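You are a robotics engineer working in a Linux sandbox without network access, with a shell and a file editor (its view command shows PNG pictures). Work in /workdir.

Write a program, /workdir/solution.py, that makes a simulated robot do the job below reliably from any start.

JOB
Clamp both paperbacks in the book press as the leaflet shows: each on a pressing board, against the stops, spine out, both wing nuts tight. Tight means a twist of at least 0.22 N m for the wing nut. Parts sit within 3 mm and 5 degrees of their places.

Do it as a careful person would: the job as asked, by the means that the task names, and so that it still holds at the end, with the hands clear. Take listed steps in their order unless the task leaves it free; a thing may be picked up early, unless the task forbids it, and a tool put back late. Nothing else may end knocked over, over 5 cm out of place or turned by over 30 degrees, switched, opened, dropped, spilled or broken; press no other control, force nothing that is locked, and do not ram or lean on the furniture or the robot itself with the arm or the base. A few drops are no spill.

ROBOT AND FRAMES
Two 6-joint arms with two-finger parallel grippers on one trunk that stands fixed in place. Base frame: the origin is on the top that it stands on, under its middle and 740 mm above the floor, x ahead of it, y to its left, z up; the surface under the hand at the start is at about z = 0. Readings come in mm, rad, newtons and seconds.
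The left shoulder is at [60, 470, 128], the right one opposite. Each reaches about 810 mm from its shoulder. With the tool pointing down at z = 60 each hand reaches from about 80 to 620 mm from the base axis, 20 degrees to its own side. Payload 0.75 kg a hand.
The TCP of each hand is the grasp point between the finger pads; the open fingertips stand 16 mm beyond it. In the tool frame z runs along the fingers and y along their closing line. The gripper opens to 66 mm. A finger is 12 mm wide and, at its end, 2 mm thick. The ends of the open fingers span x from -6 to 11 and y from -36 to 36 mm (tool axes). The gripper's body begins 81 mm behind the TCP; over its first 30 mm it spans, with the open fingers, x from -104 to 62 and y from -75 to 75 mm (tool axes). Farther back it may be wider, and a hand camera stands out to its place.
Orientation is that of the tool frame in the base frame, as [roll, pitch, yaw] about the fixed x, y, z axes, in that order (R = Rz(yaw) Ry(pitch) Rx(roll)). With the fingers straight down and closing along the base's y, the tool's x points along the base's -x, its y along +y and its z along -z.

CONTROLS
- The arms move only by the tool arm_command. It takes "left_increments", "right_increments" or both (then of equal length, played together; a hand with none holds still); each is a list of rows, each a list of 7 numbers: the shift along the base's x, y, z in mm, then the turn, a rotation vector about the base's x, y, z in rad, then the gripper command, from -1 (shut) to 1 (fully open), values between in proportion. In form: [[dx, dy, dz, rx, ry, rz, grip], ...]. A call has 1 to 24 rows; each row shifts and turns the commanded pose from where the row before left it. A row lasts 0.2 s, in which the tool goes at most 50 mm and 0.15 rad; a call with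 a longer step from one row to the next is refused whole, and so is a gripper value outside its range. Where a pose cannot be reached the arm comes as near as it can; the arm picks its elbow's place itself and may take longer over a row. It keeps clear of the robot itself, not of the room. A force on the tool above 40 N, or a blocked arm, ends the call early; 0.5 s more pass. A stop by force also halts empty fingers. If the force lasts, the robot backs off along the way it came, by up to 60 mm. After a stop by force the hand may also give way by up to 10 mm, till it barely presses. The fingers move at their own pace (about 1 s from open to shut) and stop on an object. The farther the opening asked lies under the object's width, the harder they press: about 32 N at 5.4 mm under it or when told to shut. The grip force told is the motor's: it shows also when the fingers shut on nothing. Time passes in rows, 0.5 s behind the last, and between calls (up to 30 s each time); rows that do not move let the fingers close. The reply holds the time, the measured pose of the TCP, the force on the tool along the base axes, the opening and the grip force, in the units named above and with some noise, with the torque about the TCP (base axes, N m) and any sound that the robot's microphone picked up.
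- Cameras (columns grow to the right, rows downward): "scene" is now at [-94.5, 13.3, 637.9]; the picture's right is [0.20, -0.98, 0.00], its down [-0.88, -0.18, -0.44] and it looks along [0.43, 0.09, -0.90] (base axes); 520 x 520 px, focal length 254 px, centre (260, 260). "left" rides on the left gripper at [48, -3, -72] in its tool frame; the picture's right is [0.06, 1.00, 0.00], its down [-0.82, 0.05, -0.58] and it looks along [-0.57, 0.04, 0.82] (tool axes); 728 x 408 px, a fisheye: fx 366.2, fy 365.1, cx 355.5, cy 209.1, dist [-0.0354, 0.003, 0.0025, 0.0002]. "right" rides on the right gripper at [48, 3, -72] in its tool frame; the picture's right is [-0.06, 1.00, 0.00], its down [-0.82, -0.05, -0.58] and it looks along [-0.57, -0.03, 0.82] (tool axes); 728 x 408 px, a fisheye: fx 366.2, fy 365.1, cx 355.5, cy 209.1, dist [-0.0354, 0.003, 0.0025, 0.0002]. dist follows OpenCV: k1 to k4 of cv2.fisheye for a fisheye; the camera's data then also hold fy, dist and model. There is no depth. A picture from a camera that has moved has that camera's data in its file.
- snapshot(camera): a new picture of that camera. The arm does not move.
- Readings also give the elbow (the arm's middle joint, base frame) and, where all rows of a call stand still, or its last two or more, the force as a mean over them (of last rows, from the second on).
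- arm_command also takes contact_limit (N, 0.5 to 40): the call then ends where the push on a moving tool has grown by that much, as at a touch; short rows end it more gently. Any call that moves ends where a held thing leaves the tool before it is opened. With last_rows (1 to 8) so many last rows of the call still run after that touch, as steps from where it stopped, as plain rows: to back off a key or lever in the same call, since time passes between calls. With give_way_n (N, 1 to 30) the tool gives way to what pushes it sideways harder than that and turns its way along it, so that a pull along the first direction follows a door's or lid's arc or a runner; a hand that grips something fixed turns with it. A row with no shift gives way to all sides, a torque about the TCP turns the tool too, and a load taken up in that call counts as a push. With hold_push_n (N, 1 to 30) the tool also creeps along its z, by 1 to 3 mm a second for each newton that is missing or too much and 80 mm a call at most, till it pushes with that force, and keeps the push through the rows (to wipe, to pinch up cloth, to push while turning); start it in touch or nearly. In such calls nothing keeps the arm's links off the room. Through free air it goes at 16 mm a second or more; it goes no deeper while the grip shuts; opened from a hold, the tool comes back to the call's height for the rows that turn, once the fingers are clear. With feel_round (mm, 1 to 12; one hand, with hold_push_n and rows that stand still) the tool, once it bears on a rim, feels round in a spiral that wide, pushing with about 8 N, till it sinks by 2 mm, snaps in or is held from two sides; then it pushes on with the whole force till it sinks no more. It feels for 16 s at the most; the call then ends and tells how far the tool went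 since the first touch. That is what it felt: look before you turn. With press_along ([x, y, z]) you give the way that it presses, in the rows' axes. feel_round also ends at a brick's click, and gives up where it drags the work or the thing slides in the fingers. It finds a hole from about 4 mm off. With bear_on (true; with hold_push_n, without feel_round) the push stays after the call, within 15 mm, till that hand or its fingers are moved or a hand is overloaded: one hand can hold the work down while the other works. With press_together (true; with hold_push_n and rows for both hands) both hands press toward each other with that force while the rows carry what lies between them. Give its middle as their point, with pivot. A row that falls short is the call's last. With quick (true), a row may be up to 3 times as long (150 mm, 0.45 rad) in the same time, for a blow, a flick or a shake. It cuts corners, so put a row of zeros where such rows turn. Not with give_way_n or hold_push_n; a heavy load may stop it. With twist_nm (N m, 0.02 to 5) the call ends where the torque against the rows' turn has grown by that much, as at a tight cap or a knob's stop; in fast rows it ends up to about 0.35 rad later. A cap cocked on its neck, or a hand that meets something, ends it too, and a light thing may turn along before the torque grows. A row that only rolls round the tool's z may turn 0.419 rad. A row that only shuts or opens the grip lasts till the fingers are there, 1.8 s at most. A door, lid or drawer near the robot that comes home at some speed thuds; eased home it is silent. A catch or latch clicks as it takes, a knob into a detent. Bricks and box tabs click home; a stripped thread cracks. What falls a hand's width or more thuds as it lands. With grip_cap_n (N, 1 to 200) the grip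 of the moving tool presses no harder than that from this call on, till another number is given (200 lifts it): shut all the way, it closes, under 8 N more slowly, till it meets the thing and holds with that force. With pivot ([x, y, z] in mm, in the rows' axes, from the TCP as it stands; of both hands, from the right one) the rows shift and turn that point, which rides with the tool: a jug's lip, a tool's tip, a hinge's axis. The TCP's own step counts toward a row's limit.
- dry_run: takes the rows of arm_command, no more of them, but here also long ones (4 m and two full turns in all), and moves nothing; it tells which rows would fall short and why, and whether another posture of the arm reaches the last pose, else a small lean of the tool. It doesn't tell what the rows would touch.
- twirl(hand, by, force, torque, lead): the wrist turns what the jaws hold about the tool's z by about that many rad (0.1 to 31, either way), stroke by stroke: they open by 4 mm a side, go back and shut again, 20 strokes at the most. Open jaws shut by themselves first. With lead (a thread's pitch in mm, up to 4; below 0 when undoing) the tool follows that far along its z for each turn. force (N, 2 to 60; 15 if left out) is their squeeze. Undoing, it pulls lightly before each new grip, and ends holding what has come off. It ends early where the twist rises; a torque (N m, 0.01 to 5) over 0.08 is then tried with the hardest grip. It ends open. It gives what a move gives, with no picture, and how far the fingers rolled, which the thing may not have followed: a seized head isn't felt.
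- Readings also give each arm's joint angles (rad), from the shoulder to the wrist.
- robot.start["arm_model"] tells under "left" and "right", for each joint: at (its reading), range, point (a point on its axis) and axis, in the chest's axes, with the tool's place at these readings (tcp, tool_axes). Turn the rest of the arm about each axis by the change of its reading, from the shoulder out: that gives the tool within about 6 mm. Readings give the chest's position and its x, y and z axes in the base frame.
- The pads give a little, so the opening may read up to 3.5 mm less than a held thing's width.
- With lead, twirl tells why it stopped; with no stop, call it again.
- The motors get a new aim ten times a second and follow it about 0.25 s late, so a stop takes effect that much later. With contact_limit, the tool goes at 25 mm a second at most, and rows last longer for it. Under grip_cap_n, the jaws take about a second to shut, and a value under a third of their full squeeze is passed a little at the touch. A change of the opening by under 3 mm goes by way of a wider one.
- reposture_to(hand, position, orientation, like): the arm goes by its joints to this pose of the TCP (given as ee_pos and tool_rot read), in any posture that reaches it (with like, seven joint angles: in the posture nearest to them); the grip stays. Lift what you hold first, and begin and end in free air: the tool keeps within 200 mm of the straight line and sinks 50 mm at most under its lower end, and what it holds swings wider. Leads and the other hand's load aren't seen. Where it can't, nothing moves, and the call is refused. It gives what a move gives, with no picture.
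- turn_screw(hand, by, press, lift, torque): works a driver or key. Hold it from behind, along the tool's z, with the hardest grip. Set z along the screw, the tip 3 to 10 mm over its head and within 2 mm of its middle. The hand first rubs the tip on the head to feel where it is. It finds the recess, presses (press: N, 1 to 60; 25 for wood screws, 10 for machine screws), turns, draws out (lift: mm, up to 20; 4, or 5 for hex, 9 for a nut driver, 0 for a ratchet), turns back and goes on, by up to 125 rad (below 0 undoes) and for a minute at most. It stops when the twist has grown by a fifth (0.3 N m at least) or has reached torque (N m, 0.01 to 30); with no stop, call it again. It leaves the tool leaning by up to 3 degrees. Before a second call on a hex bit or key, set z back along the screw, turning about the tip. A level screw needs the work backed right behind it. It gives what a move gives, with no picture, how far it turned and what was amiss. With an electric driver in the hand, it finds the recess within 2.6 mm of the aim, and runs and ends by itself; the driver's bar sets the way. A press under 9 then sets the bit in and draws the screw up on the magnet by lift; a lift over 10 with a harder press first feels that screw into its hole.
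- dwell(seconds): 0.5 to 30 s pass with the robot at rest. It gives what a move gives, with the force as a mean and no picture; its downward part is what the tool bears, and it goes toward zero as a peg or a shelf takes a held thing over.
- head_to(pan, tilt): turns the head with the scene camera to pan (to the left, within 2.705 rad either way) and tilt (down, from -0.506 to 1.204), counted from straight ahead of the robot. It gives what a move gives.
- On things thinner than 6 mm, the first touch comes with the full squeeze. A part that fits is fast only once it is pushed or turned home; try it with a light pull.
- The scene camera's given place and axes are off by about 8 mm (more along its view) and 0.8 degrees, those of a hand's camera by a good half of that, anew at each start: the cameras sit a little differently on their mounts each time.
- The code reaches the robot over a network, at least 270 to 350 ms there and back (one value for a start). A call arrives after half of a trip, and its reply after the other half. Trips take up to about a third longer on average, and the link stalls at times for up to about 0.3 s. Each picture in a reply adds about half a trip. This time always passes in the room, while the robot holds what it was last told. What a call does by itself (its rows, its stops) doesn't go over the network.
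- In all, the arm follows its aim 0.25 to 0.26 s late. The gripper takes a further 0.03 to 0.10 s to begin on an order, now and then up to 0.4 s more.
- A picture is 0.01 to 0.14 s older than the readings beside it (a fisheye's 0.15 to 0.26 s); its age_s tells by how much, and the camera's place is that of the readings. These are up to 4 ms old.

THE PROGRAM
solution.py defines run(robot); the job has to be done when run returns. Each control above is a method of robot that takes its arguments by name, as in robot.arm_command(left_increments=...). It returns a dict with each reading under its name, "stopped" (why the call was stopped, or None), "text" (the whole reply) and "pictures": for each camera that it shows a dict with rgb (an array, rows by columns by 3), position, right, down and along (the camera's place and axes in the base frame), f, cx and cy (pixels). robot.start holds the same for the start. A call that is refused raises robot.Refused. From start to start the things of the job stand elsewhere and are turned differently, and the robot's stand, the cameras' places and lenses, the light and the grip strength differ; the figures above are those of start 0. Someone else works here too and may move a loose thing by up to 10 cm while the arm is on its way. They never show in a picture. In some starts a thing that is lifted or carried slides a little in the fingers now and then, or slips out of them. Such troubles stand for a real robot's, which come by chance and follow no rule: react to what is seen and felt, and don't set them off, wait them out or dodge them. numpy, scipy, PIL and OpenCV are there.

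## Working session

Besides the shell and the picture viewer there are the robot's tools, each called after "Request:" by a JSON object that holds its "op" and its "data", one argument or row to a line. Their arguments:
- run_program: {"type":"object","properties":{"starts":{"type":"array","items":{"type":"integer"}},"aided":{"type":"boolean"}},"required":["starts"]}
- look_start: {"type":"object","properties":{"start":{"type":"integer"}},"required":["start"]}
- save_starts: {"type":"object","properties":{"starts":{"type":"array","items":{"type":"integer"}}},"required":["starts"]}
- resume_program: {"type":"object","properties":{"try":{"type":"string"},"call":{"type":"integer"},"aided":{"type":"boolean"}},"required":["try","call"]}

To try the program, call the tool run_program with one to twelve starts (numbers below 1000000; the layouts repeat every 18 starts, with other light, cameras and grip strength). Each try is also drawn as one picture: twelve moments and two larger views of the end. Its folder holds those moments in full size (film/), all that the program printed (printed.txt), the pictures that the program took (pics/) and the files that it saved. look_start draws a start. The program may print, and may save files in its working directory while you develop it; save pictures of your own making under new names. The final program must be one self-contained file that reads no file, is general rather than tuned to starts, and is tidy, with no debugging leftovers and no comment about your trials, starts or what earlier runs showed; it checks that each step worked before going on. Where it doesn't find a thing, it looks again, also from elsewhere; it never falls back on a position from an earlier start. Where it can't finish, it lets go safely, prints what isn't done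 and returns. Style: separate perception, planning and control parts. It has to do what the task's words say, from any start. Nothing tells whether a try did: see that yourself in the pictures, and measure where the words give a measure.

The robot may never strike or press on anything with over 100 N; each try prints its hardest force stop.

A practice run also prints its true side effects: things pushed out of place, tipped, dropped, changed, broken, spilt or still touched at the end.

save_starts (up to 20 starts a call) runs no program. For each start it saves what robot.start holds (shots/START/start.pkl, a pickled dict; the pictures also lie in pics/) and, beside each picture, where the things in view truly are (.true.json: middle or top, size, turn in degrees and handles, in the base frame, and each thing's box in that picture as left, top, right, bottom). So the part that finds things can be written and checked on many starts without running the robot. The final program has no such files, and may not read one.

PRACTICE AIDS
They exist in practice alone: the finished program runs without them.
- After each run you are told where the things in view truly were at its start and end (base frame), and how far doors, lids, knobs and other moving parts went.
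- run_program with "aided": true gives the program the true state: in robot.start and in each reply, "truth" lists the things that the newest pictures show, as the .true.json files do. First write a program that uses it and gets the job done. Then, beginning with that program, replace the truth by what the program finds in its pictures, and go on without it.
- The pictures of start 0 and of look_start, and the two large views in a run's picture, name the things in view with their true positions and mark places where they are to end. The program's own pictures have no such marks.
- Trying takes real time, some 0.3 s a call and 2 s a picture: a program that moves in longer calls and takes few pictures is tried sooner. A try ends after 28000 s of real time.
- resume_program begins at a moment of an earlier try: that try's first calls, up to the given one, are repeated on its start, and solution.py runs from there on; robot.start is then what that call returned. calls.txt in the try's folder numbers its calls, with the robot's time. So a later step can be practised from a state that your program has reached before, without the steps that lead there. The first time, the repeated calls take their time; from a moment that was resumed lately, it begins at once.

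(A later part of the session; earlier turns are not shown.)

Request:
{"op": "run_program", "data": {
  "starts": [0,14,18,32,36,50],
  "aided": true
}}

```text
start 0: the program ran to its end; ended at 253 s after 106 calls; force stops 0; side effects: none; picture: runs/048_start0/film.png
truly, at the start (base frame, mm): press base middle [178.0, 136.0, 67.0], turned -178.0 degrees; pressing board middle [237.0, 388.0, 27.0], turned -94.0 degrees; green paperback middle [348.0, -121.0, 61.0], turned -93.0 degrees; pressing board middle [355.0, 379.0, 27.0], turned -94.0 degrees; pink paperback middle [345.0, -176.0, 61.0], turned -93.0 degrees; press platen middle [201.0, -199.0, 43.0], turned -93.0 degrees; wing nut middle [300.0, -273.0, 20.0], turned 11.0 degrees; wing nut middle [396.0, -305.0, 20.0], turned -133.0 degrees; press parts holder middle [289.0, -204.0, 15.0], turned -93.0 degrees; book press leaflet middle [556.0, -6.0, 133.0], turned -93.0 degrees; chalk packet middle [630.0, -385.0, 70.0], turned -93.0 degrees; eraser packet middle [630.0, -385.0, 42.0], turned -88.0 degrees; staple packet middle [630.0, -385.0, 14.0], turned -91.0 degrees; book pocket packet middle [610.0, -505.0, 85.0], turned -88.0 degrees; board rest middle [296.0, 384.0, 11.0], turned -94.0 degrees; carbon paper packet middle [610.0, -505.0, 51.0], turned -91.0 degrees
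truly, at the end (base frame, mm): press base middle [178.0, 136.0, 67.0], turned -178.0 degrees; pressing board middle [179.0, 136.0, 55.0], turned 3.0 degrees; green paperback middle [348.0, -121.0, 61.0], turned -93.0 degrees; pressing board middle [355.0, 379.0, 27.0], turned -94.0 degrees; pink paperback middle [345.0, -176.0, 61.0], turned -93.0 degrees; press platen middle [201.0, -199.0, 43.0], turned -93.0 degrees; wing nut middle [300.0, -273.0, 20.0], turned 11.0 degrees; wing nut middle [396.0, -305.0, 20.0], turned -133.0 degrees; board rest middle [296.0, 384.0, 11.0], turned -94.0 degrees; book pocket packet middle [610.0, -505.0, 85.0], turned -88.0 degrees; press parts holder middle [289.0, -204.0, 15.0], turned -93.0 degrees; carbon paper packet middle [610.0, -505.0, 51.0], turned -91.0 degrees
Trouble: the board swings in the fingers.
board True

start 14: the program ran to its end; ended at 324 s after 133 calls; force stops 0; side effects: none; picture: runs/048_start14/film.png
truly, at the start (base frame, mm): press base middle [194.0, 126.0, 67.0], turned -172.0 degrees; pressing board middle [220.0, 398.0, 27.0], turned -89.0 degrees; green paperback middle [354.0, -82.0, 61.0], turned -92.0 degrees; pressing board middle [338.0, 399.0, 27.0], turned -89.0 degrees; pink paperback middle [352.0, -137.0, 61.0], turned -92.0 degrees; press platen middle [208.0, -161.0, 43.0], turned -92.0 degrees; wing nut middle [309.0, -225.0, 20.0], turned -92.0 degrees; wing nut middle [418.0, -200.0, 20.0], turned -93.0 degrees; press parts holder middle [296.0, -164.0, 15.0], turned -92.0 degrees; book press leaflet middle [534.0, 194.0, 133.0], turned -85.0 degrees; board rest middle [279.0, 398.0, 11.0], turned -89.0 degrees; chalk packet middle [630.0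, -335.0, 70.0], turned -93.0 degrees; eraser packet middle [630.0, -335.0, 42.0], turned -88.0 degrees; staple packet middle [630.0, -335.0, 14.0], turned -91.0 degrees; book pocket packet middle [610.0, -455.0, 85.0], turned -88.0 degrees
truly, at the end (base frame, mm): press base middle [194.0, 126.0, 67.0], turned -172.0 degrees; pressing board middle [194.0, 126.0, 55.0], turned 8.0 degrees; green paperback middle [354.0, -82.0, 61.0], turned -92.0 degrees; pressing board middle [338.0, 399.0, 27.0], turned -89.0 degrees; pink paperback middle [352.0, -137.0, 61.0], turned -92.0 degrees; press platen middle [208.0, -161.0, 43.0], turned -92.0 degrees; wing nut middle [309.0, -225.0, 20.0], turned -92.0 degrees; wing nut middle [418.0, -200.0, 20.0], turned -93.0 degrees; book press leaflet middle [534.0, 194.0, 133.0], turned -85.0 degrees; board rest middle [279.0, 398.0, 11.0], turned -89.0 degrees; press parts holder middle [296.0, -164.0, 15.0], turned -92.0 degrees; book pocket packet middle [610.0, -455.0, 85.0], turned -88.0 degrees; carbon paper packet middle [610.0, -455.0, 51.0], turned -91.0 degrees; receipt slip packet middle [610.0, -455.0, 17.0], turned -86.0 degrees
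Trouble: the board swings in the fingers.
board True

start 18: the program ran to its end; ended at 291 s after 119 calls; force stops 0; side effects: none; picture: runs/048_start18/film.png
truly, at the start (base frame, mm): press base middle [178.0, 136.0, 67.0], turned -178.0 degrees; pressing board middle [237.0, 388.0, 27.0], turned -94.0 degrees; green paperback middle [348.0, -121.0, 61.0], turned -93.0 degrees; pressing board middle [355.0, 379.0, 27.0], turned -94.0 degrees; pink paperback middle [345.0, -176.0, 61.0], turned -93.0 degrees; press platen middle [201.0, -199.0, 43.0], turned -93.0 degrees; wing nut middle [300.0, -273.0, 20.0], turned 11.0 degrees; wing nut middle [396.0, -305.0, 20.0], turned -133.0 degrees; book press leaflet middle [556.0, -6.0, 133.0], turned -93.0 degrees; press parts holder middle [289.0, -204.0, 15.0], turned -93.0 degrees; board rest middle [296.0, 384.0, 11.0], turned -94.0 degrees; chalk packet middle [630.0, -385.0, 70.0], turned -93.0 degrees; eraser packet middle [630.0, -385.0, 42.0], turned -88.0 degrees; staple packet middle [630.0, -385.0, 14.0], turned -91.0 degrees; book pocket packet middle [610.0, -505.0, 85.0], turned -88.0 degrees; carbon paper packet middle [610.0, -505.0, 51.0], turned -91.0 degrees
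truly, at the end (base frame, mm): press base middle [178.0, 136.0, 67.0], turned -178.0 degrees; pressing board middle [178.0, 136.0, 55.0], turned -178.0 degrees; green paperback middle [348.0, -121.0, 61.0], turned -93.0 degrees; pressing board middle [355.0, 379.0, 27.0], turned -94.0 degrees; pink paperback middle [345.0, -176.0, 61.0], turned -93.0 degrees; press platen middle [201.0, -199.0, 43.0], turned -93.0 degrees; wing nut middle [300.0, -273.0, 20.0], turned 11.0 degrees; wing nut middle [396.0, -305.0, 20.0], turned -133.0 degrees; board rest middle [296.0, 384.0, 11.0], turned -94.0 degrees; book press leaflet middle [556.0, -6.0, 133.0], turned -93.0 degrees; press parts holder middle [289.0, -204.0, 15.0], turned -93.0 degrees; book pocket packet middle [610.0, -505.0, 85.0], turned -88.0 degrees; carbon paper packet middle [610.0, -505.0, 51.0], turned -91.0 degrees
Trouble: the board swings in the fingers.
board True

start 32: the program ran to its end; ended at 325 s after 137 calls; force stops 1, the hardest at 42 N; side effects: none; picture: runs/048_start32/film.png
truly, at the start (base frame, mm): press base middle [194.0, 126.0, 67.0], turned -172.0 degrees; pressing board middle [220.0, 398.0, 27.0], turned -89.0 degrees; green paperback middle [354.0, -82.0, 61.0], turned -92.0 degrees; pressing board middle [338.0, 399.0, 27.0], turned -89.0 degrees; pink paperback middle [352.0, -137.0, 61.0], turned -92.0 degrees; press platen middle [208.0, -161.0, 43.0], turned -92.0 degrees; wing nut middle [309.0, -225.0, 20.0], turned -92.0 degrees; wing nut middle [418.0, -200.0, 20.0], turned -93.0 degrees; press parts holder middle [296.0, -164.0, 15.0], turned -92.0 degrees; book press leaflet middle [534.0, 194.0, 133.0], turned -85.0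 degrees; chalk packet middle [630.0, -335.0, 70.0], turned -93.0 degrees; eraser packet middle [630.0, -335.0, 42.0], turned -88.0 degrees; staple packet middle [630.0, -335.0, 14.0], turned -91.0 degrees; book pocket packet middle [610.0, -455.0, 85.0], turned -88.0 degrees; carbon paper packet middle [610.0, -455.0, 51.0], turned -91.0 degrees; receipt slip packet middle [610.0, -455.0, 17.0], turned -86.0 degrees
truly, at the end (base frame, mm): press base middle [194.0, 126.0, 67.0], turned -172.0 degrees; pressing board middle [220.0, 398.0, 27.0], turned -89.0 degrees; green paperback middle [354.0, -82.0, 61.0], turned -92.0 degrees; pressing board middle [193.0, 125.0, 55.0], turned -172.0 degrees; pink paperback middle [352.0, -137.0, 61.0], turned -92.0 degrees; press platen middle [208.0, -161.0, 43.0], turned -92.0 degrees; wing nut middle [309.0, -225.0, 20.0], turned -92.0 degrees; wing nut middle [418.0, -200.0, 20.0], turned -93.0 degrees; press parts holder middle [296.0, -164.0, 15.0], turned -92.0 degrees; board rest middle [279.0, 398.0, 11.0], turned -89.0 degrees; book pocket packet middle [610.0, -455.0, 85.0], turned -88.0 degrees; carbon paper packet middle [610.0, -455.0, 51.0], turned -91.0 degrees; book press leaflet middle [534.0, 194.0, 133.0], turned -85.0 degrees
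Trouble: the board swings in the fingers.
Trouble: the fingers missed the pressing board.
board True

start 36: the program ran to its end; ended at 524 s after 212 calls; force stops 1, the hardest at 40 N; side effects: none; picture: runs/048_start36/film.png
truly, at the start (base frame, mm): press base middle [178.0, 136.0, 67.0], turned -178.0 degrees; pressing board middle [237.0, 388.0, 27.0], turned -94.0 degrees; green paperback middle [348.0, -121.0, 61.0], turned -93.0 degrees; pressing board middle [355.0, 379.0, 27.0], turned -94.0 degrees; pink paperback middle [345.0, -176.0, 61.0], turned -93.0 degrees; press platen middle [201.0, -199.0, 43.0], turned -93.0 degrees; wing nut middle [300.0, -273.0, 20.0], turned 11.0 degrees; wing nut middle [396.0, -305.0, 20.0], turned -133.0 degrees; press parts holder middle [289.0, -204.0, 15.0], turned -93.0 degrees; book press leaflet middle [556.0, -6.0, 133.0], turned -93.0 degrees; chalk packet middle [630.0, -385.0, 70.0], turned -93.0 degrees; eraser packet middle [630.0, -385.0, 42.0], turned -88.0 degrees; staple packet middle [630.0, -385.0, 14.0], turned -91.0 degrees; book pocket packet middle [610.0, -505.0, 85.0], turned -88.0 degrees; board rest middle [296.0, 384.0, 11.0], turned -94.0 degrees; carbon paper packet middle [610.0, -505.0, 51.0], turned -91.0 degrees
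truly, at the end (base frame, mm): press base middle [178.0, 136.0, 67.0], turned -178.0 degrees; pressing board middle [-4.0, 283.0, 5.0], turned 1.0 degrees; green paperback middle [348.0, -121.0, 61.0], turned -93.0 degrees; pressing board middle [355.0, 379.0, 27.0], turned -94.0 degrees; pink paperback middle [345.0, -176.0, 61.0], turned -93.0 degrees; press platen middle [201.0, -199.0, 43.0], turned -93.0 degrees; wing nut middle [300.0, -273.0, 20.0], turned 11.0 degrees; wing nut middle [396.0, -305.0, 20.0], turned -133.0 degrees; board rest middle [296.0, 384.0, 11.0], turned -94.0 degrees; book pocket packet middle [610.0, -505.0, 85.0], turned -88.0 degrees; drawing pin packet middle [630.0, 525.0, 70.0], turned -91.0 degrees; press parts holder middle [289.0, -204.0, 15.0], turned -93.0 degrees; price tag packet middle [610.0, 645.0, 85.0], turned -86.0 degrees; carbon paper packet middle [610.0, -505.0, 51.0], turned -91.0 degrees; paper clip packet middle [630.0, 525.0, 42.0], turned -86.0 degrees; index card packet middle [610.0, 645.0, 51.0], turned -93.0 degrees
Trouble: the board swings in the fingers.
Trouble: the board swings in the fingers.
Trouble: the board swings in the fingers.
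Trouble: the board swings in the fingers.
Trouble: the board swings in the fingers.
Trouble: the board swings in the fingers.
Trouble: the left hand was stopped in row 19 (left hand): the force on the tool passed its limit at 40 N (the readings are from after the stop); the commanded pose is now the measured one.
Trouble: the left hand was stopped in row 9 (left hand): the held thing left the tool; the commanded pose is now the measured one.
board False

start 50: the program ran to its end; ended at 322 s after 137 calls; force stops 1, the hardest at 49 N; side effects: none; picture: runs/048_start50/film.png
truly, at the start (base frame, mm): press base middle [194.0, 126.0, 67.0], turned -172.0 degrees; pressing board middle [220.0, 398.0, 27.0], turned -89.0 degrees; green paperback middle [354.0, -82.0, 61.0], turned -92.0 degrees; pressing board middle [338.0, 399.0, 27.0], turned -89.0 degrees; pink paperback middle [352.0, -137.0, 61.0], turned -92.0 degrees; press platen middle [208.0, -161.0, 43.0], turned -92.0 degrees; wing nut middle [309.0, -225.0, 20.0], turned -92.0 degrees; wing nut middle [418.0, -200.0, 20.0], turned -93.0 degrees; press parts holder middle [296.0, -164.0, 15.0], turned -92.0 degrees; book press leaflet middle [534.0, 194.0, 133.0], turned -85.0 degrees; chalk packet middle [630.0, -335.0, 70.0], turned -93.0 degrees; eraser packet middle [630.0, -335.0, 42.0], turned -88.0 degrees; board rest middle [279.0, 398.0, 11.0], turned -89.0 degrees; staple packet middle [630.0, -335.0, 14.0], turned -91.0 degrees; book pocket packet middle [610.0, -455.0, 85.0], turned -88.0 degrees
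truly, at the end (base frame, mm): press base middle [194.0, 126.0, 67.0], turned -172.0 degrees; pressing board middle [195.0, 127.0, 55.0], turned 8.0 degrees; green paperback middle [354.0, -82.0, 61.0], turned -92.0 degrees; pressing board middle [338.0, 399.0, 27.0], turned -89.0 degrees; pink paperback middle [352.0, -137.0, 61.0], turned -92.0 degrees; press platen middle [208.0, -161.0, 43.0], turned -92.0 degrees; wing nut middle [309.0, -225.0, 20.0], turned -92.0 degrees; wing nut middle [418.0, -200.0, 20.0], turned -93.0 degrees; press parts holder middle [296.0, -164.0, 15.0], turned -92.0 degrees; board rest middle [279.0, 398.0, 11.0], turned -89.0 degrees; book pocket packet middle [610.0, -455.0, 85.0], turned -88.0 degrees; carbon paper packet middle [610.0, -455.0, 51.0], turned -91.0 degrees; book press leaflet middle [534.0, 194.0, 133.0], turned -85.0 degrees
Trouble: the board swings in the fingers.
Trouble: the left hand was stopped in row 2 (left hand): the force on the tool passed its limit at 49 N (the readings are from after the stop); the commanded pose is now the measured one.
board True
```

```bash
cd /workdir; for s in 36 32 50; do echo == $s; grep -nE "SWUNG|PLAN|STOPPED|PRINT|NOROUTE|SOUND|held|SCAN|EXAMINE" runs/048_start$s/log.txt | cut -c1-250 | head -70; done
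```

```text
== 36
3:[  8] SCAN [('press', [184, 132, 62], -178), ('press', [248, 389, 14], 86), ('press', [368, 380, 14], 86), ('green', [354, -128, 60], 177), ('pink ', [347, -180, 63], 177), ('plate', [208, -206, 36], -94), ('wing ', [402, -312, 13], 61), ('wing ', 
17:[ 26] PLAN pressing board places 0 0.0s ('left', 'grasp', [2], 'final', array([ 179.9,  138. ,   56. ,    0.1,    0. , -177. ]))
21:[ 39]  see left pressing board OK (58 0.40 0.17) (132 0.93 0.64) chi 202 d [  1.6  -0.1 -19.8  -0.2 -12.2   0.2] at [234.5 392.7  46.9] yaw 86.6 up [ -1.2 -12.1  56. ] held [  2.6  -0.  -18.9  -0.5 -12.1   0. ]
24:[ 43] SWUNG {'at': 0.14953953828082175, 'n': 5, 'cap': 3.0203566747922053} [247.  466.1 256.7]
25:[ 46]  see left pressing board FAIL (134 0.16 0.01) (123 0.31 0.00) chi 19 d [ 0.7 -0.7 -0.6 -0.   0.1  0.1] at [177.3 134.3 312.7] yaw -177.7 up [ 0.1 -0.3 57.3] held [  2.6  -0.  -18.8  -0.5 -12.1   0. ]
27:[ 47] PRINT Trouble: the board swings in the fingers.
39:[ 54] SCAN [('press', [180, 138, 66], -177), ('press', [360, 388, 20], 87), ('green', [354, -120, 62], 178), ('pink ', [348, -172, 65], 178), ('plate', [208, -200, 38], -93), ('wing ', [409, -306, 6], 62), ('wing ', [307, -272, 15], -169), ('parts
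47:[ 58] SCAN [('press', [180, 138, 66], -177), ('press', [359, 387, 21], 87), ('green', [354, -119, 62], 178), ('pink ', [348, -172, 65], 178), ('plate', [208, -199, 38], -93), ('wing ', [411, -307, 4], 62), ('wing ', [308, -272, 14], -169), ('parts
48:[ 58] PLAN pressing board places 0 0.0s ('left', 'grasp', [], 'final', array([  40.,  270.,    8.,   -0.,   -0., -150.]))
50:[ 71] EXAMINE [ 40.2 269.1  12.5] [('press', [45, 272, 3], 30, '0.00 1.00'), ('press', [359, 387, 21], 87, '0.02 1.00')]
51:[ 71] PLAN pressing board places 0 0.0s ('left', 'grasp', [1], 'final', array([ 180.1,  137.9,   56. ,    0.2,    0. , -177.1]))
55:[ 82]  see left pressing board OK (68 0.41 0.24) (136 0.98 0.80) chi 152 d [ -1.6   0.5 -17.1  -0.2  10.6   0.3] at [ 44.7 275.8  25.8] yaw 31.1 up [ 8.5  5.2 56.4] held [ -1.8  -0.  -18.   -0.1  10.8   0. ]
58:[ 89]  see left pressing board OK (138 0.30 0.06) (133 0.97 0.69) chi 13949 d [ -2.9   0.  -22.    0.1  13.5   0. ] at [182.7 140.7 288.7] yaw -177.1 up [-13.7  -1.2  55.6] held [ -9.7  -0.  -38.8  -0.   24.4   0. ]
62:[ 91]  see left pressing board OK (133 0.17 0.00) (127 0.70 0.57) chi 17141 d [ -0.5  -0.5 -24.2   0.3  15.3  -0. ] at [179.5 209.9 143.2] yaw -177.3 up [-15.2  -0.3  55.2] held [-21.1  -0.5 -60.1   0.3  39.6  -0.1]
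64:[ 91] PRINT Trouble: the board swings in the fingers.
66:[ 94]  see left pressing board OK (125 0.18 0.07) (121 1.00 0.59) chi 1962 d [-3.1  0.1 -8.6 -0.   4.2 -0.2] at [184.3 210.1 157. ] yaw -177.9 up [-19.  -1.  54.] held [-29.2  -0.4 -64.6   0.2  43.8  -0.3]
78:[ 99] SCAN [('press', [180, 138, 66], -177), ('press', [358, 387, 22], 87), ('green', [354, -119, 62], 178), ('pink ', [349, -172, 65], 178), ('plate', [209, -199, 39], -93), ('wing ', [412, -307, 3], 61), ('wing ', [309, -272, 14], -169), ('parts
79:[ 99] PLAN pressing board places 0 0.0s ('left', 'grasp', [], 'final', array([180.3, 138. ,  56. ,   0.1,  -0.2,   2.9]))
81:[104]  see left pressing board FAIL (121 0.24 0.00) (96 0.58 0.01) chi 11 d [-0.2 -0.2 -0.7  0.2  0.4 -0.2] at [178.2 137.1 308.8] yaw 3.0 up [ 0.2 -0.6 57.3] held [-29.2  -0.4 -64.6   0.2  43.8  -0.3]
83:[105] PRINT Trouble: the board swings in the fingers.
95:[112] SCAN [('press', [180, 138, 66], -177), ('press', [358, 387, 23], 87), ('green', [354, -119, 62], 178), ('pink ', [349, -172, 65], 178), ('plate', [209, -199, 39], -93), ('wing ', [412, -307, 3], 61), ('wing ', [310, -273, 12], -169), ('parts
103:[116] SCAN [('press', [180, 138, 66], -177), ('press', [357, 386, 24], 87), ('green', [354, -119, 62], 178), ('pink ', [349, -172, 65], 178), ('plate', [209, -199, 39], -93), ('wing ', [412, -306, 4], 61), ('wing ', [310, -273, 12], -169), ('part
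104:[116] PLAN pressing board places 0 0.0s ('left', 'grasp', [], 'final', array([ 40., 270.,   0.,   0.,   0.,  30.]))
106:[129] EXAMINE [ 39.3 267.6   4.5] [('press', [38, 266, 4], -150, '-0.01 1.00'), ('press', [357, 386, 24], 87, '0.01 1.00')]
107:[129] PLAN pressing board places 0 0.0s ('left', 'grasp', [3], 'final', array([ 180.3,  138.1,   56. ,    0.3,    0.1, -177.1]))
111:[141]  see left pressing board OK (65 0.46 0.22) (134 0.94 0.75) chi 146 d [  1.3  -0.1 -16.8  -0.4 -10.3  -0. ] at [ 37.4 268.   25.9] yaw -150.4 up [ 8.4  4.8 56.5] held [  2.    0.1 -16.4  -0.1 -10.2  -0.1]
114:[145]  see left pressing board OK (137 0.28 0.08) (135 0.96 0.63) chi 5067 d [  0.9   0.4 -13.6  -0.3  -8.1  -0.3] at [176.3 136.2 300.7] yaw -177.2 up [ 8.4  0.1 56.7] held [  5.9   0.4 -29.5  -0.4 -18.4  -0.4]
118:[147]  see left pressing board OK (136 0.30 0.06) (132 0.98 0.62) chi 986 d [ 0.1  0.1 -6.   0.2 -3.5 -0. ] at [177.1 214.2 157.8] yaw -177.0 up [ 3.6  0.5 57.2] held [  8.1   0.5 -35.   -0.2 -21.9  -0.3]
122:[149]  see left pressing board OK (133 0.35 0.06) (132 0.99 0.52) chi 1409 d [ 0.2 -0.1 -7.1  0.1 -4.3  0. ] at [179.2 138.8 186.6] yaw -177.2 up [ 3.8  0.2 57.2] held [ 11.3   0.4 -41.5  -0.2 -26.2  -0.3]
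124:[149] PRINT Trouble: the board swings in the fingers.
126:[152]  see left pressing board OK (131 0.24 0.06) (125 0.94 0.44) chi 15385 d [  3.    0.1 -23.3  -0.1 -14.1  -0.1] at [176.6 138.3 185.1] yaw -176.9 up [17.2  0.4 54.7] held [ 25.2   0.3 -60.4  -0.3 -40.3  -0.4]
138:[157] SCAN [('press', [181, 139, 67], -177), ('press', [357, 387, 24], 87), ('green', [354, -119, 62], 178), ('pink ', [349, -172, 65], 178), ('plate', [209, -199, 39], -93), ('wing ', [412, -306, 3], 61), ('wing ', [311, -273, 11], -169), ('part
139:[157] PLAN pressing board places 0 0.0s ('left', 'grasp', [], 'final', array([180.6, 138.6,  56.1,   0.1,  -0.2,   2.9]))
141:[162]  see left pressing board OK (122 0.41 -0.02) (23 0.96 0.34) chi 6249 d [ 10.1   1.7 -41.    0.8 -25.6  -0.8] at [189.8 140.6 188.3] yaw 1.8 up [-24.7  -2.8  51.6] held [ 60.6   1.7 -84.    0.7 -66.   -0.7]
143:[162] PRINT Trouble: the board swings in the fingers.
145:[165]  see left pressing board OK (14 1.00 0.22) (95 0.88 0.07) chi 2390 d [  1.7  -1.7 -15.8   0.   -9.5   1. ] at [197.6 140.3 198.7] yaw 2.7 up [-33.2  -3.   46.6] held [ 76.    0.  -88.2   0.1 -75.5   0.1]
157:[170] SCAN [('press', [180, 139, 67], -177), ('press', [357, 386, 24], 87), ('green', [354, -119, 62], 178), ('pink ', [349, -172, 65], 178), ('plate', [209, -199, 39], -93), ('wing ', [412, -306, 3], 61), ('wing ', [311, -273, 11], -169), ('part
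158:[170] PLAN pressing board places 0 0.0s ('left', 'grasp', [], 'final', array([ 180.5,  138.6,   56.1,    0.3,    0.1, -177.1]))
160:[175]  see left pressing board FAIL (94 0.16 0.00) (93 0.23 -0.02) chi 4 d [ 0.2  0.4 -0.  -0.5  0.   0.2] at [179.2 137.3 308.4] yaw -176.7 up [ 0.2 -1.  57.3] held [ 76.    0.  -88.2   0.1 -75.5   0.1]
162:[176] PRINT Trouble: the board swings in the fingers.
174:[183] SCAN [('press', [180, 139, 67], -177), ('press', [357, 386, 25], 87), ('green', [354, -119, 62], 178), ('pink ', [349, -172, 65], 178), ('plate', [209, -199, 39], -93), ('wing ', [411, -306, 4], 60), ('wing ', [311, -274, 10], -169), ('part
182:[187] SCAN [('press', [180, 139, 67], -177), ('press', [357, 386, 25], 87), ('green', [354, -119, 62], 178), ('pink ', [349, -172, 65], 178), ('plate', [209, -199, 39], -93), ('wing ', [411, -306, 4], 60), ('wing ', [312, -274, 10], -169), ('part
183:[187] PLAN pressing board places 0 0.0s ('left', 'grasp', [], 'final', array([  40.,  270.,    0.,   -0.,   -0., -150.]))
184:[188] STOPPED arm_command stopped in row 19 (left hand): the force on the tool passed its limit at 40 N (the readings are from after the stop); the commanded pose is now the measured one
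185:[188] PRINT Trouble: the left hand was stopped in row 19 (left hand): the force on the tool passed its limit at 40 N (the readings are from after the stop); the commanded pose is now the measured one.
196:[195] SCAN [('press', [180, 139, 67], -177), ('press', [357, 386, 25], 87), ('green', [354, -119, 62], 178), ('pink ', [349, -172, 65], 178), ('plate', [209, -199, 39], -93), ('wing ', [411, -306, 4], 60), ('wing ', [312, -274, 9], -169), ('parts
204:[199] SCAN [('press', [180, 139, 67], -177), ('press', [357, 386, 25], 87), ('green', [354, -119, 62], 178), ('pink ', [349, -172, 65], 178), ('plate', [209, -199, 39], -93), ('wing ', [411, -306, 4], 60), ('wing ', [312, -274, 9], -169), ('parts
205:[199] PLAN pressing board places 0 0.0s ('left', 'grasp', [], 'final', array([ 10., 300.,   0.,   0.,   0., 180.]))
206:[203] STOPPED arm_command stopped in row 9 (left hand): the held thing left the tool; the commanded pose is now the measured one
207:[203] PRINT Trouble: the left hand was stopped in row 9 (left hand): the held thing left the tool; the commanded pose is now the measured one.
217:[212] SCAN [('press', [180, 139, 67], -177), ('press', [356, 386, 25], 86), ('green', [354, -119, 62], 178), ('pink ', [349, -172, 65], 178), ('plate', [209, -199, 39], -93), ('wing ', [411, -306, 4], 60), ('wing ', [312, -274, 9], -169), ('parts
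218:[212] PRINT board False
== 32
3:[  8] SCAN [('press', [177, 132, 65], -172), ('press', [324, 413, 16], 92), ('press', [204, 409, 17], -88), ('green', [339, -74, 62], 178), ('pink ', [332, -127, 62], 178), ('plate', [195, -157, 36], 88), ('wing ', [297, -219, 11], -94), ('parts', 
17:[ 28] PLAN pressing board places 0 0.0s ('left', 'grasp', [2], 'final', array([ 197.2,  123.9,   56. ,   -0.2,   -0.1, -172.3]))
21:[ 40]  see left pressing board OK (48 0.77 0.33) chi 0 d [-0.6  0.6 -0.  -0.2 -0.1 -0.3] at [335.5 398.5  65.1] yaw 89.9 up [ 0.4 -0.7 57.3] held [ 0.2  0.4  1.3 -0.  -0.1 -0.2]
24:[ 44] SWUNG {'at': 0.4163421509662747, 'n': 8, 'cap': 5.951419764593703} [346.8 383.7 269.3]
25:[ 47]  see left pressing board FAIL (52 0.15 0.10) (50 0.28 0.16) chi 15 d [ 0.4 -0.7  0.2  0.1  0.2 -0.3] at [198.5 123.6 314.2] yaw -172.5 up [ 0.5 -0.2 57.3] held [ 0.2  0.4  1.3 -0.  -0.1 -0.2]
27:[ 48] PRINT Trouble: the board swings in the fingers.
38:[ 55] SCAN [('press', [195, 123, 66], -172), ('press', [226, 399, 20], -89), ('green', [358, -86, 55], 178), ('pink ', [348, -139, 61], 177), ('plate', [209, -166, 37], 87), ('wing ', [311, -230, 10], -95), ('parts', [294, -167, 15], -92), ('leafl
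46:[ 59] SCAN [('press', [195, 123, 66], -172), ('press', [226, 399, 21], -89), ('green', [358, -86, 54], 178), ('pink ', [350, -140, 60], 178), ('plate', [209, -166, 37], 87), ('wing ', [312, -231, 9], -95), ('parts', [294, -167, 15], -92), ('leafl'
47:[ 59] PLAN pressing board places 0 0.0s ('left', 'grasp', [], 'final', array([ -20.,  210.,    8.,   -0.,   -0., -150.]))
49:[ 70] EXAMINE [-20.5 209.7  12.5] [('press', [-17, 212, 7], 30, '-0.02 1.00'), ('press', [226, 399, 21], -89, '-0.02 1.00')]
50:[ 70] PLAN pressing board places 0 0.0s ('left', 'grasp', [0], 'final', array([ 195.4,  122.7,   56. ,   -0.3,   -0.1, -172.4]))
54:[ 81] STOPPED arm_command stopped in row 1 (left hand): the force on the tool passed its limit at 42 N (the readings are from after the stop); the commanded pose is now the measured one
55:[ 81] PRINT Trouble: the fingers missed the pressing board.
66:[ 91] SCAN [('press', [195, 124, 66], -172), ('press', [225, 399, 21], -89), ('green', [357, -86, 54], 177), ('pink ', [350, -140, 59], 177), ('plate', [208, -165, 38], 87), ('wing ', [311, -231, 8], -95), ('parts', [292, -166, 15], -93), ('leafl'
67:[ 91] PLAN pressing board places 0 0.0s ('left', 'grasp', [3], 'final', array([ 194.7,  123.6,   56. ,   -0.5,   -0. , -172.5]))
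71:[103]  see left pressing board OK (53 0.83 0.46) chi 0 d [ 0.3 -0.  -0.1  0.7 -0.1  0. ] at [-14.2 214.1  46.6] yaw 30.0 up [ 0.9 -0.7 57.3] held [ 0.2  0.5 -0.3  0.7 -0.3 -0.3]
74:[109]  see left pressing board OK (54 0.87 0.44) chi 1 d [-0.   0.  -0.2 -0.2 -0.1 -0. ] at [196.2 122.8 312.5] yaw -172.5 up [ 0.7 -0.2 57.3] held [ 0.2  0.5 -0.4  0.6 -0.4 -0.3]
78:[111]  see left pressing board OK (53 0.89 0.53) chi 1 d [ 0.1  0.1 -0.2 -0.3 -0.2 -0. ] at [185.8 194.9 165.2] yaw -172.6 up [ 0.6  0.5 57.3] held [ 0.3  0.6 -0.5  0.4 -0.4 -0.3]
82:[113]  see left pressing board OK (55 0.85 0.56) chi 1 d [-0.  -0.1 -0.2  0.1 -0.1  0.1] at [202.2  53.5 161.6] yaw -172.4 up [ 0.5 -0.2 57.3] held [ 0.3  0.5 -0.6  0.4 -0.5 -0.3]
86:[115]  see left pressing board OK (55 0.85 0.48) chi 1 d [-0.  -0.  -0.2 -0.  -0.1  0. ] at [196.  120.7 196. ] yaw -172.5 up [ 0.5  0.3 57.3] held [ 0.3  0.6 -0.6  0.4 -0.5 -0.3]
90:[117]  see left pressing board OK (54 0.83 0.46) chi 1 d [ 0.1  0.  -0.1  0.  -0.2  0.1] at [197.9 122.7 153.7] yaw -172.6 up [-0.   0.2 57.3] held [ 0.3  0.6 -0.6  0.4 -0.5 -0.3]
94:[123]  see left pressing board OK (54 0.85 0.51) chi 0 d [-0.  -0.1  0.1  0.1  0.1  0. ] at [194.1 122.7 132.2] yaw -172.6 up [ 0.4 -0.8 57.3] held [ 0.3  0.5 -0.5  0.5 -0.5 -0.3]
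98:[125]  see left pressing board OK (45 0.87 0.48) chi 1 d [ 0.1  0.1  0.1 -0.4 -0.1  0. ] at [195.4 122.  107. ] yaw -172.4 up [ 0.7 -0.6 57.3] held [ 0.4  0.5 -0.5  0.2 -0.5 -0.3]
102:[127]  see left pressing board OK (47 0.87 0.48) chi 0 d [ 0.   0.1 -0.1 -0.1 -0.1  0. ] at [194.6 122.3 106.2] yaw -172.5 up [ 0.3 -0.5 57.3] held [ 0.4  0.6 -0.6  0.1 -0.6 -0.3]
106:[129]  see left pressing board OK (47 0.83 0.52) chi 0 d [ 0.  -0.  -0.1  0.1 -0.1  0.1] at [194.5 122.2  99.9] yaw -172.5 up [ 0.6 -0.7 57.3] held [ 0.4  0.5 -0.7  0.2 -0.7 -0.2]
110:[131]  see left pressing board OK (47 0.81 0.60) chi 0 d [-0.1  0.  -0.  -0.1  0.  -0. ] at [193.8 121.3  70.8] yaw -172.6 up [ 0.4 -0.5 57.3] held [ 0.3  0.5 -0.8  0.2 -0.7 -0.2]
114:[133]  see left pressing board OK (47 0.79 0.59) chi 0 d [-0.  -0.1 -0.1 -0.2  0.   0. ] at [193.4 122.   55.5] yaw -172.5 up [ 0.2 -0.6 57.3] held [ 0.3  0.5 -0.8  0.  -0.7 -0.2]
121:[137] PRINT board True
== 50
3:[  8] SCAN [('press', [188, 133, 68], -172), ('press', [218, 413, 19], -88), ('press', [340, 417, 17], -88), ('green', [350, -74, 60], 178), ('pink ', [350, -130, 58], 178), ('plate', [204, -155, 39], -93), ('wing ', [300, -215, 23], 84), ('parts',
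17:[ 28] PLAN pressing board places 0 0.0s ('left', 'grasp', [3], 'final', array([ 199. ,  124.5,   56. ,   -0. ,   -0.1, -172.2]))
21:[ 42]  see left pressing board OK (62 0.71 0.69) (62 0.71 0.69) chi 0 d [ 0.3 -0.5  0.1 -0.4 -0.2  0.3] at [224.  396.6  68.1] yaw -89.3 up [ 0.2  0.5 57.3] held [-1.2 -0.3  0.2 -0.6 -0.3  0.2]
24:[ 46] SWUNG {'at': 0.8771876084223015, 'n': 8, 'cap': 4.500770093794184} [112.7 115.2 323. ]
25:[ 48]  see left pressing board FAIL (58 0.09 -0.00) (57 0.23 0.06) chi 2 d [ 0.2  0.1 -0.1  0.1  0.2 -0.1] at [198.8 125.4 314.7] yaw -171.8 up [-0.1 -0.3 57.3] held [-1.2 -0.3  0.2 -0.6 -0.3  0.2]
27:[ 49] PRINT Trouble: the board swings in the fingers.
38:[ 56] SCAN [('press', [198, 124, 66], -172), ('press', [349, 405, 17], -88), ('green', [359, -85, 59], 178), ('pink ', [359, -141, 57], 178), ('plate', [212, -165, 39], -93), ('wing ', [309, -226, 22], 84), ('parts', [298, -167, 15], -92), ('leafl
46:[ 60] SCAN [('press', [198, 124, 66], -172), ('press', [348, 404, 18], -88), ('green', [360, -84, 59], 178), ('pink ', [360, -140, 56], 178), ('plate', [213, -164, 39], -93), ('wing ', [310, -226, 22], 84), ('parts', [299, -166, 15], -92), ('leafl
47:[ 60] PLAN pressing board places 0 0.0s ('left', 'grasp', [], 'final', array([  40.,  240.,    0.,   -0.,   -0., -150.]))
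49:[ 73] EXAMINE [ 38.9 238.3   4.5] [('press', [46, 241, 7], 30, '-0.01 1.00'), ('press', [348, 404, 18], -88, '-0.02 1.00')]
50:[ 73] PLAN pressing board places 0 0.0s ('left', 'grasp', [0], 'final', array([ 198.3,  124. ,   56. ,   -0.1,   -0.1, -172.2]))
54:[ 83] STOPPED arm_command stopped in row 2 (left hand): the force on the tool passed its limit at 49 N (the readings are from after the stop); the commanded pose is now the measured one
55:[ 83] PRINT Trouble: the left hand was stopped in row 2 (left hand): the force on the tool passed its limit at 49 N (the readings are from after the stop); the commanded pose is now the measured one.
66:[ 92] SCAN [('press', [198, 124, 66], -172), ('press', [346, 403, 19], -89), ('green', [360, -85, 59], 178), ('pink ', [360, -141, 56], 178), ('plate', [213, -165, 39], -93), ('wing ', [309, -226, 22], 84), ('parts', [298, -167, 15], -92), ('leafl
67:[ 92] PLAN pressing board places 0 0.0s ('left', 'grasp', [3], 'final', array([ 197.7,  123.6,   56. ,   -0.1,   -0.1, -172.2]))
71:[103]  see left pressing board OK (77 0.86 0.54) chi 34 d [ 0.2  0.3 -8.1 -0.1 -5.  -0.2] at [ 44.9 243.8  38.5] yaw 30.2 up [-4.  -2.3 57.1] held [ 1.2  0.  -8.2 -0.  -5.   0. ]
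74:[108]  see left pressing board OK (77 0.90 0.67) chi 0 d [ 0.   0.1 -0.1 -0.1 -0.1 -0. ] at [197.7 122.2 311.8] yaw -172.4 up [ 0.6 -0.4 57.3] held [ 1.2  0.  -8.2 -0.  -5.  -0. ]
78:[110]  see left pressing board OK (78 0.88 0.72) chi 1 d [-0.  -0.1 -0.2  0.1 -0.1  0. ] at [187.6 196.2 166.5] yaw -172.2 up [ 0.   0.7 57.3] held [ 1.2  0.  -8.3  0.  -5.   0. ]
82:[113]  see left pressing board OK (78 0.91 0.73) chi 2 d [ 0.  -0.1 -0.2 -0.1 -0.1  0. ] at [207.4  49.1 161.9] yaw -172.2 up [ 0.1  0.1 57.3] held [ 1.2 -0.  -8.3 -0.  -5.1  0. ]
86:[115]  see left pressing board OK (79 0.90 0.70) chi 2 d [ 0.   0.  -0.2  0.1 -0.1  0. ] at [196.6 125.2 192.9] yaw -172.3 up [ 0.3 -0.3 57.3] held [ 1.2 -0.  -8.4  0.  -5.1  0. ]
90:[117]  see left pressing board OK (79 0.96 0.68) chi 1 d [-0.   0.1 -0.2  0.  -0.1 -0. ] at [199.  121.2 154.4] yaw -172.3 up [ 0.   0.6 57.3] held [ 1.2  0.  -8.4  0.  -5.1  0. ]
94:[123]  see left pressing board OK (77 0.87 0.67) chi 0 d [ 0.   0.   0.2 -0.   0.1  0. ] at [198.8 124.  134.3] yaw -172.2 up [-0.1 -0.5 57.3] held [ 1.2  0.  -8.2 -0.  -5.   0. ]
98:[125]  see left pressing board OK (77 0.91 0.65) chi 0 d [ 0.  -0.  -0.1  0.1 -0.   0. ] at [198.3 124.5 129.5] yaw -172.2 up [ 0.1 -0.6 57.3] held [ 1.2  0.  -8.2  0.  -5.1  0. ]
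102:[127]  see left pressing board OK (70 0.90 0.65) chi 0 d [-0.   0.  -0.1 -0.1  0.  -0. ] at [197.8 121.6 107.8] yaw -172.4 up [ 0.2  0.2 57.3] held [ 1.2  0.  -8.3 -0.  -5.   0. ]
106:[129]  see left pressing board OK (72 0.88 0.68) chi 0 d [-0.   0.  -0.2 -0.  -0.  -0. ] at [198.4 123.4 102.9] yaw -172.2 up [ 0.1 -0.3 57.3] held [ 1.2  0.  -8.5 -0.  -5.1  0. ]
110:[131]  see left pressing board OK (72 0.90 0.72) chi 0 d [-0.  -0.  -0.1 -0.  -0.   0. ] at [197.4 122.2  74.3] yaw -172.4 up [ 0.1  0.  57.3] held [ 1.2  0.  -8.6 -0.  -5.1  0. ]
114:[133]  see left pressing board OK (71 0.94 0.60) chi 0 d [ 0.   0.   0.1 -0.1 -0.  -0. ] at [198.1 122.2  55.7] yaw -172.3 up [ 0.   0.3 57.3] held [ 1.2  0.1 -8.5 -0.1 -5.1 -0. ]
121:[137] PRINT board True
```

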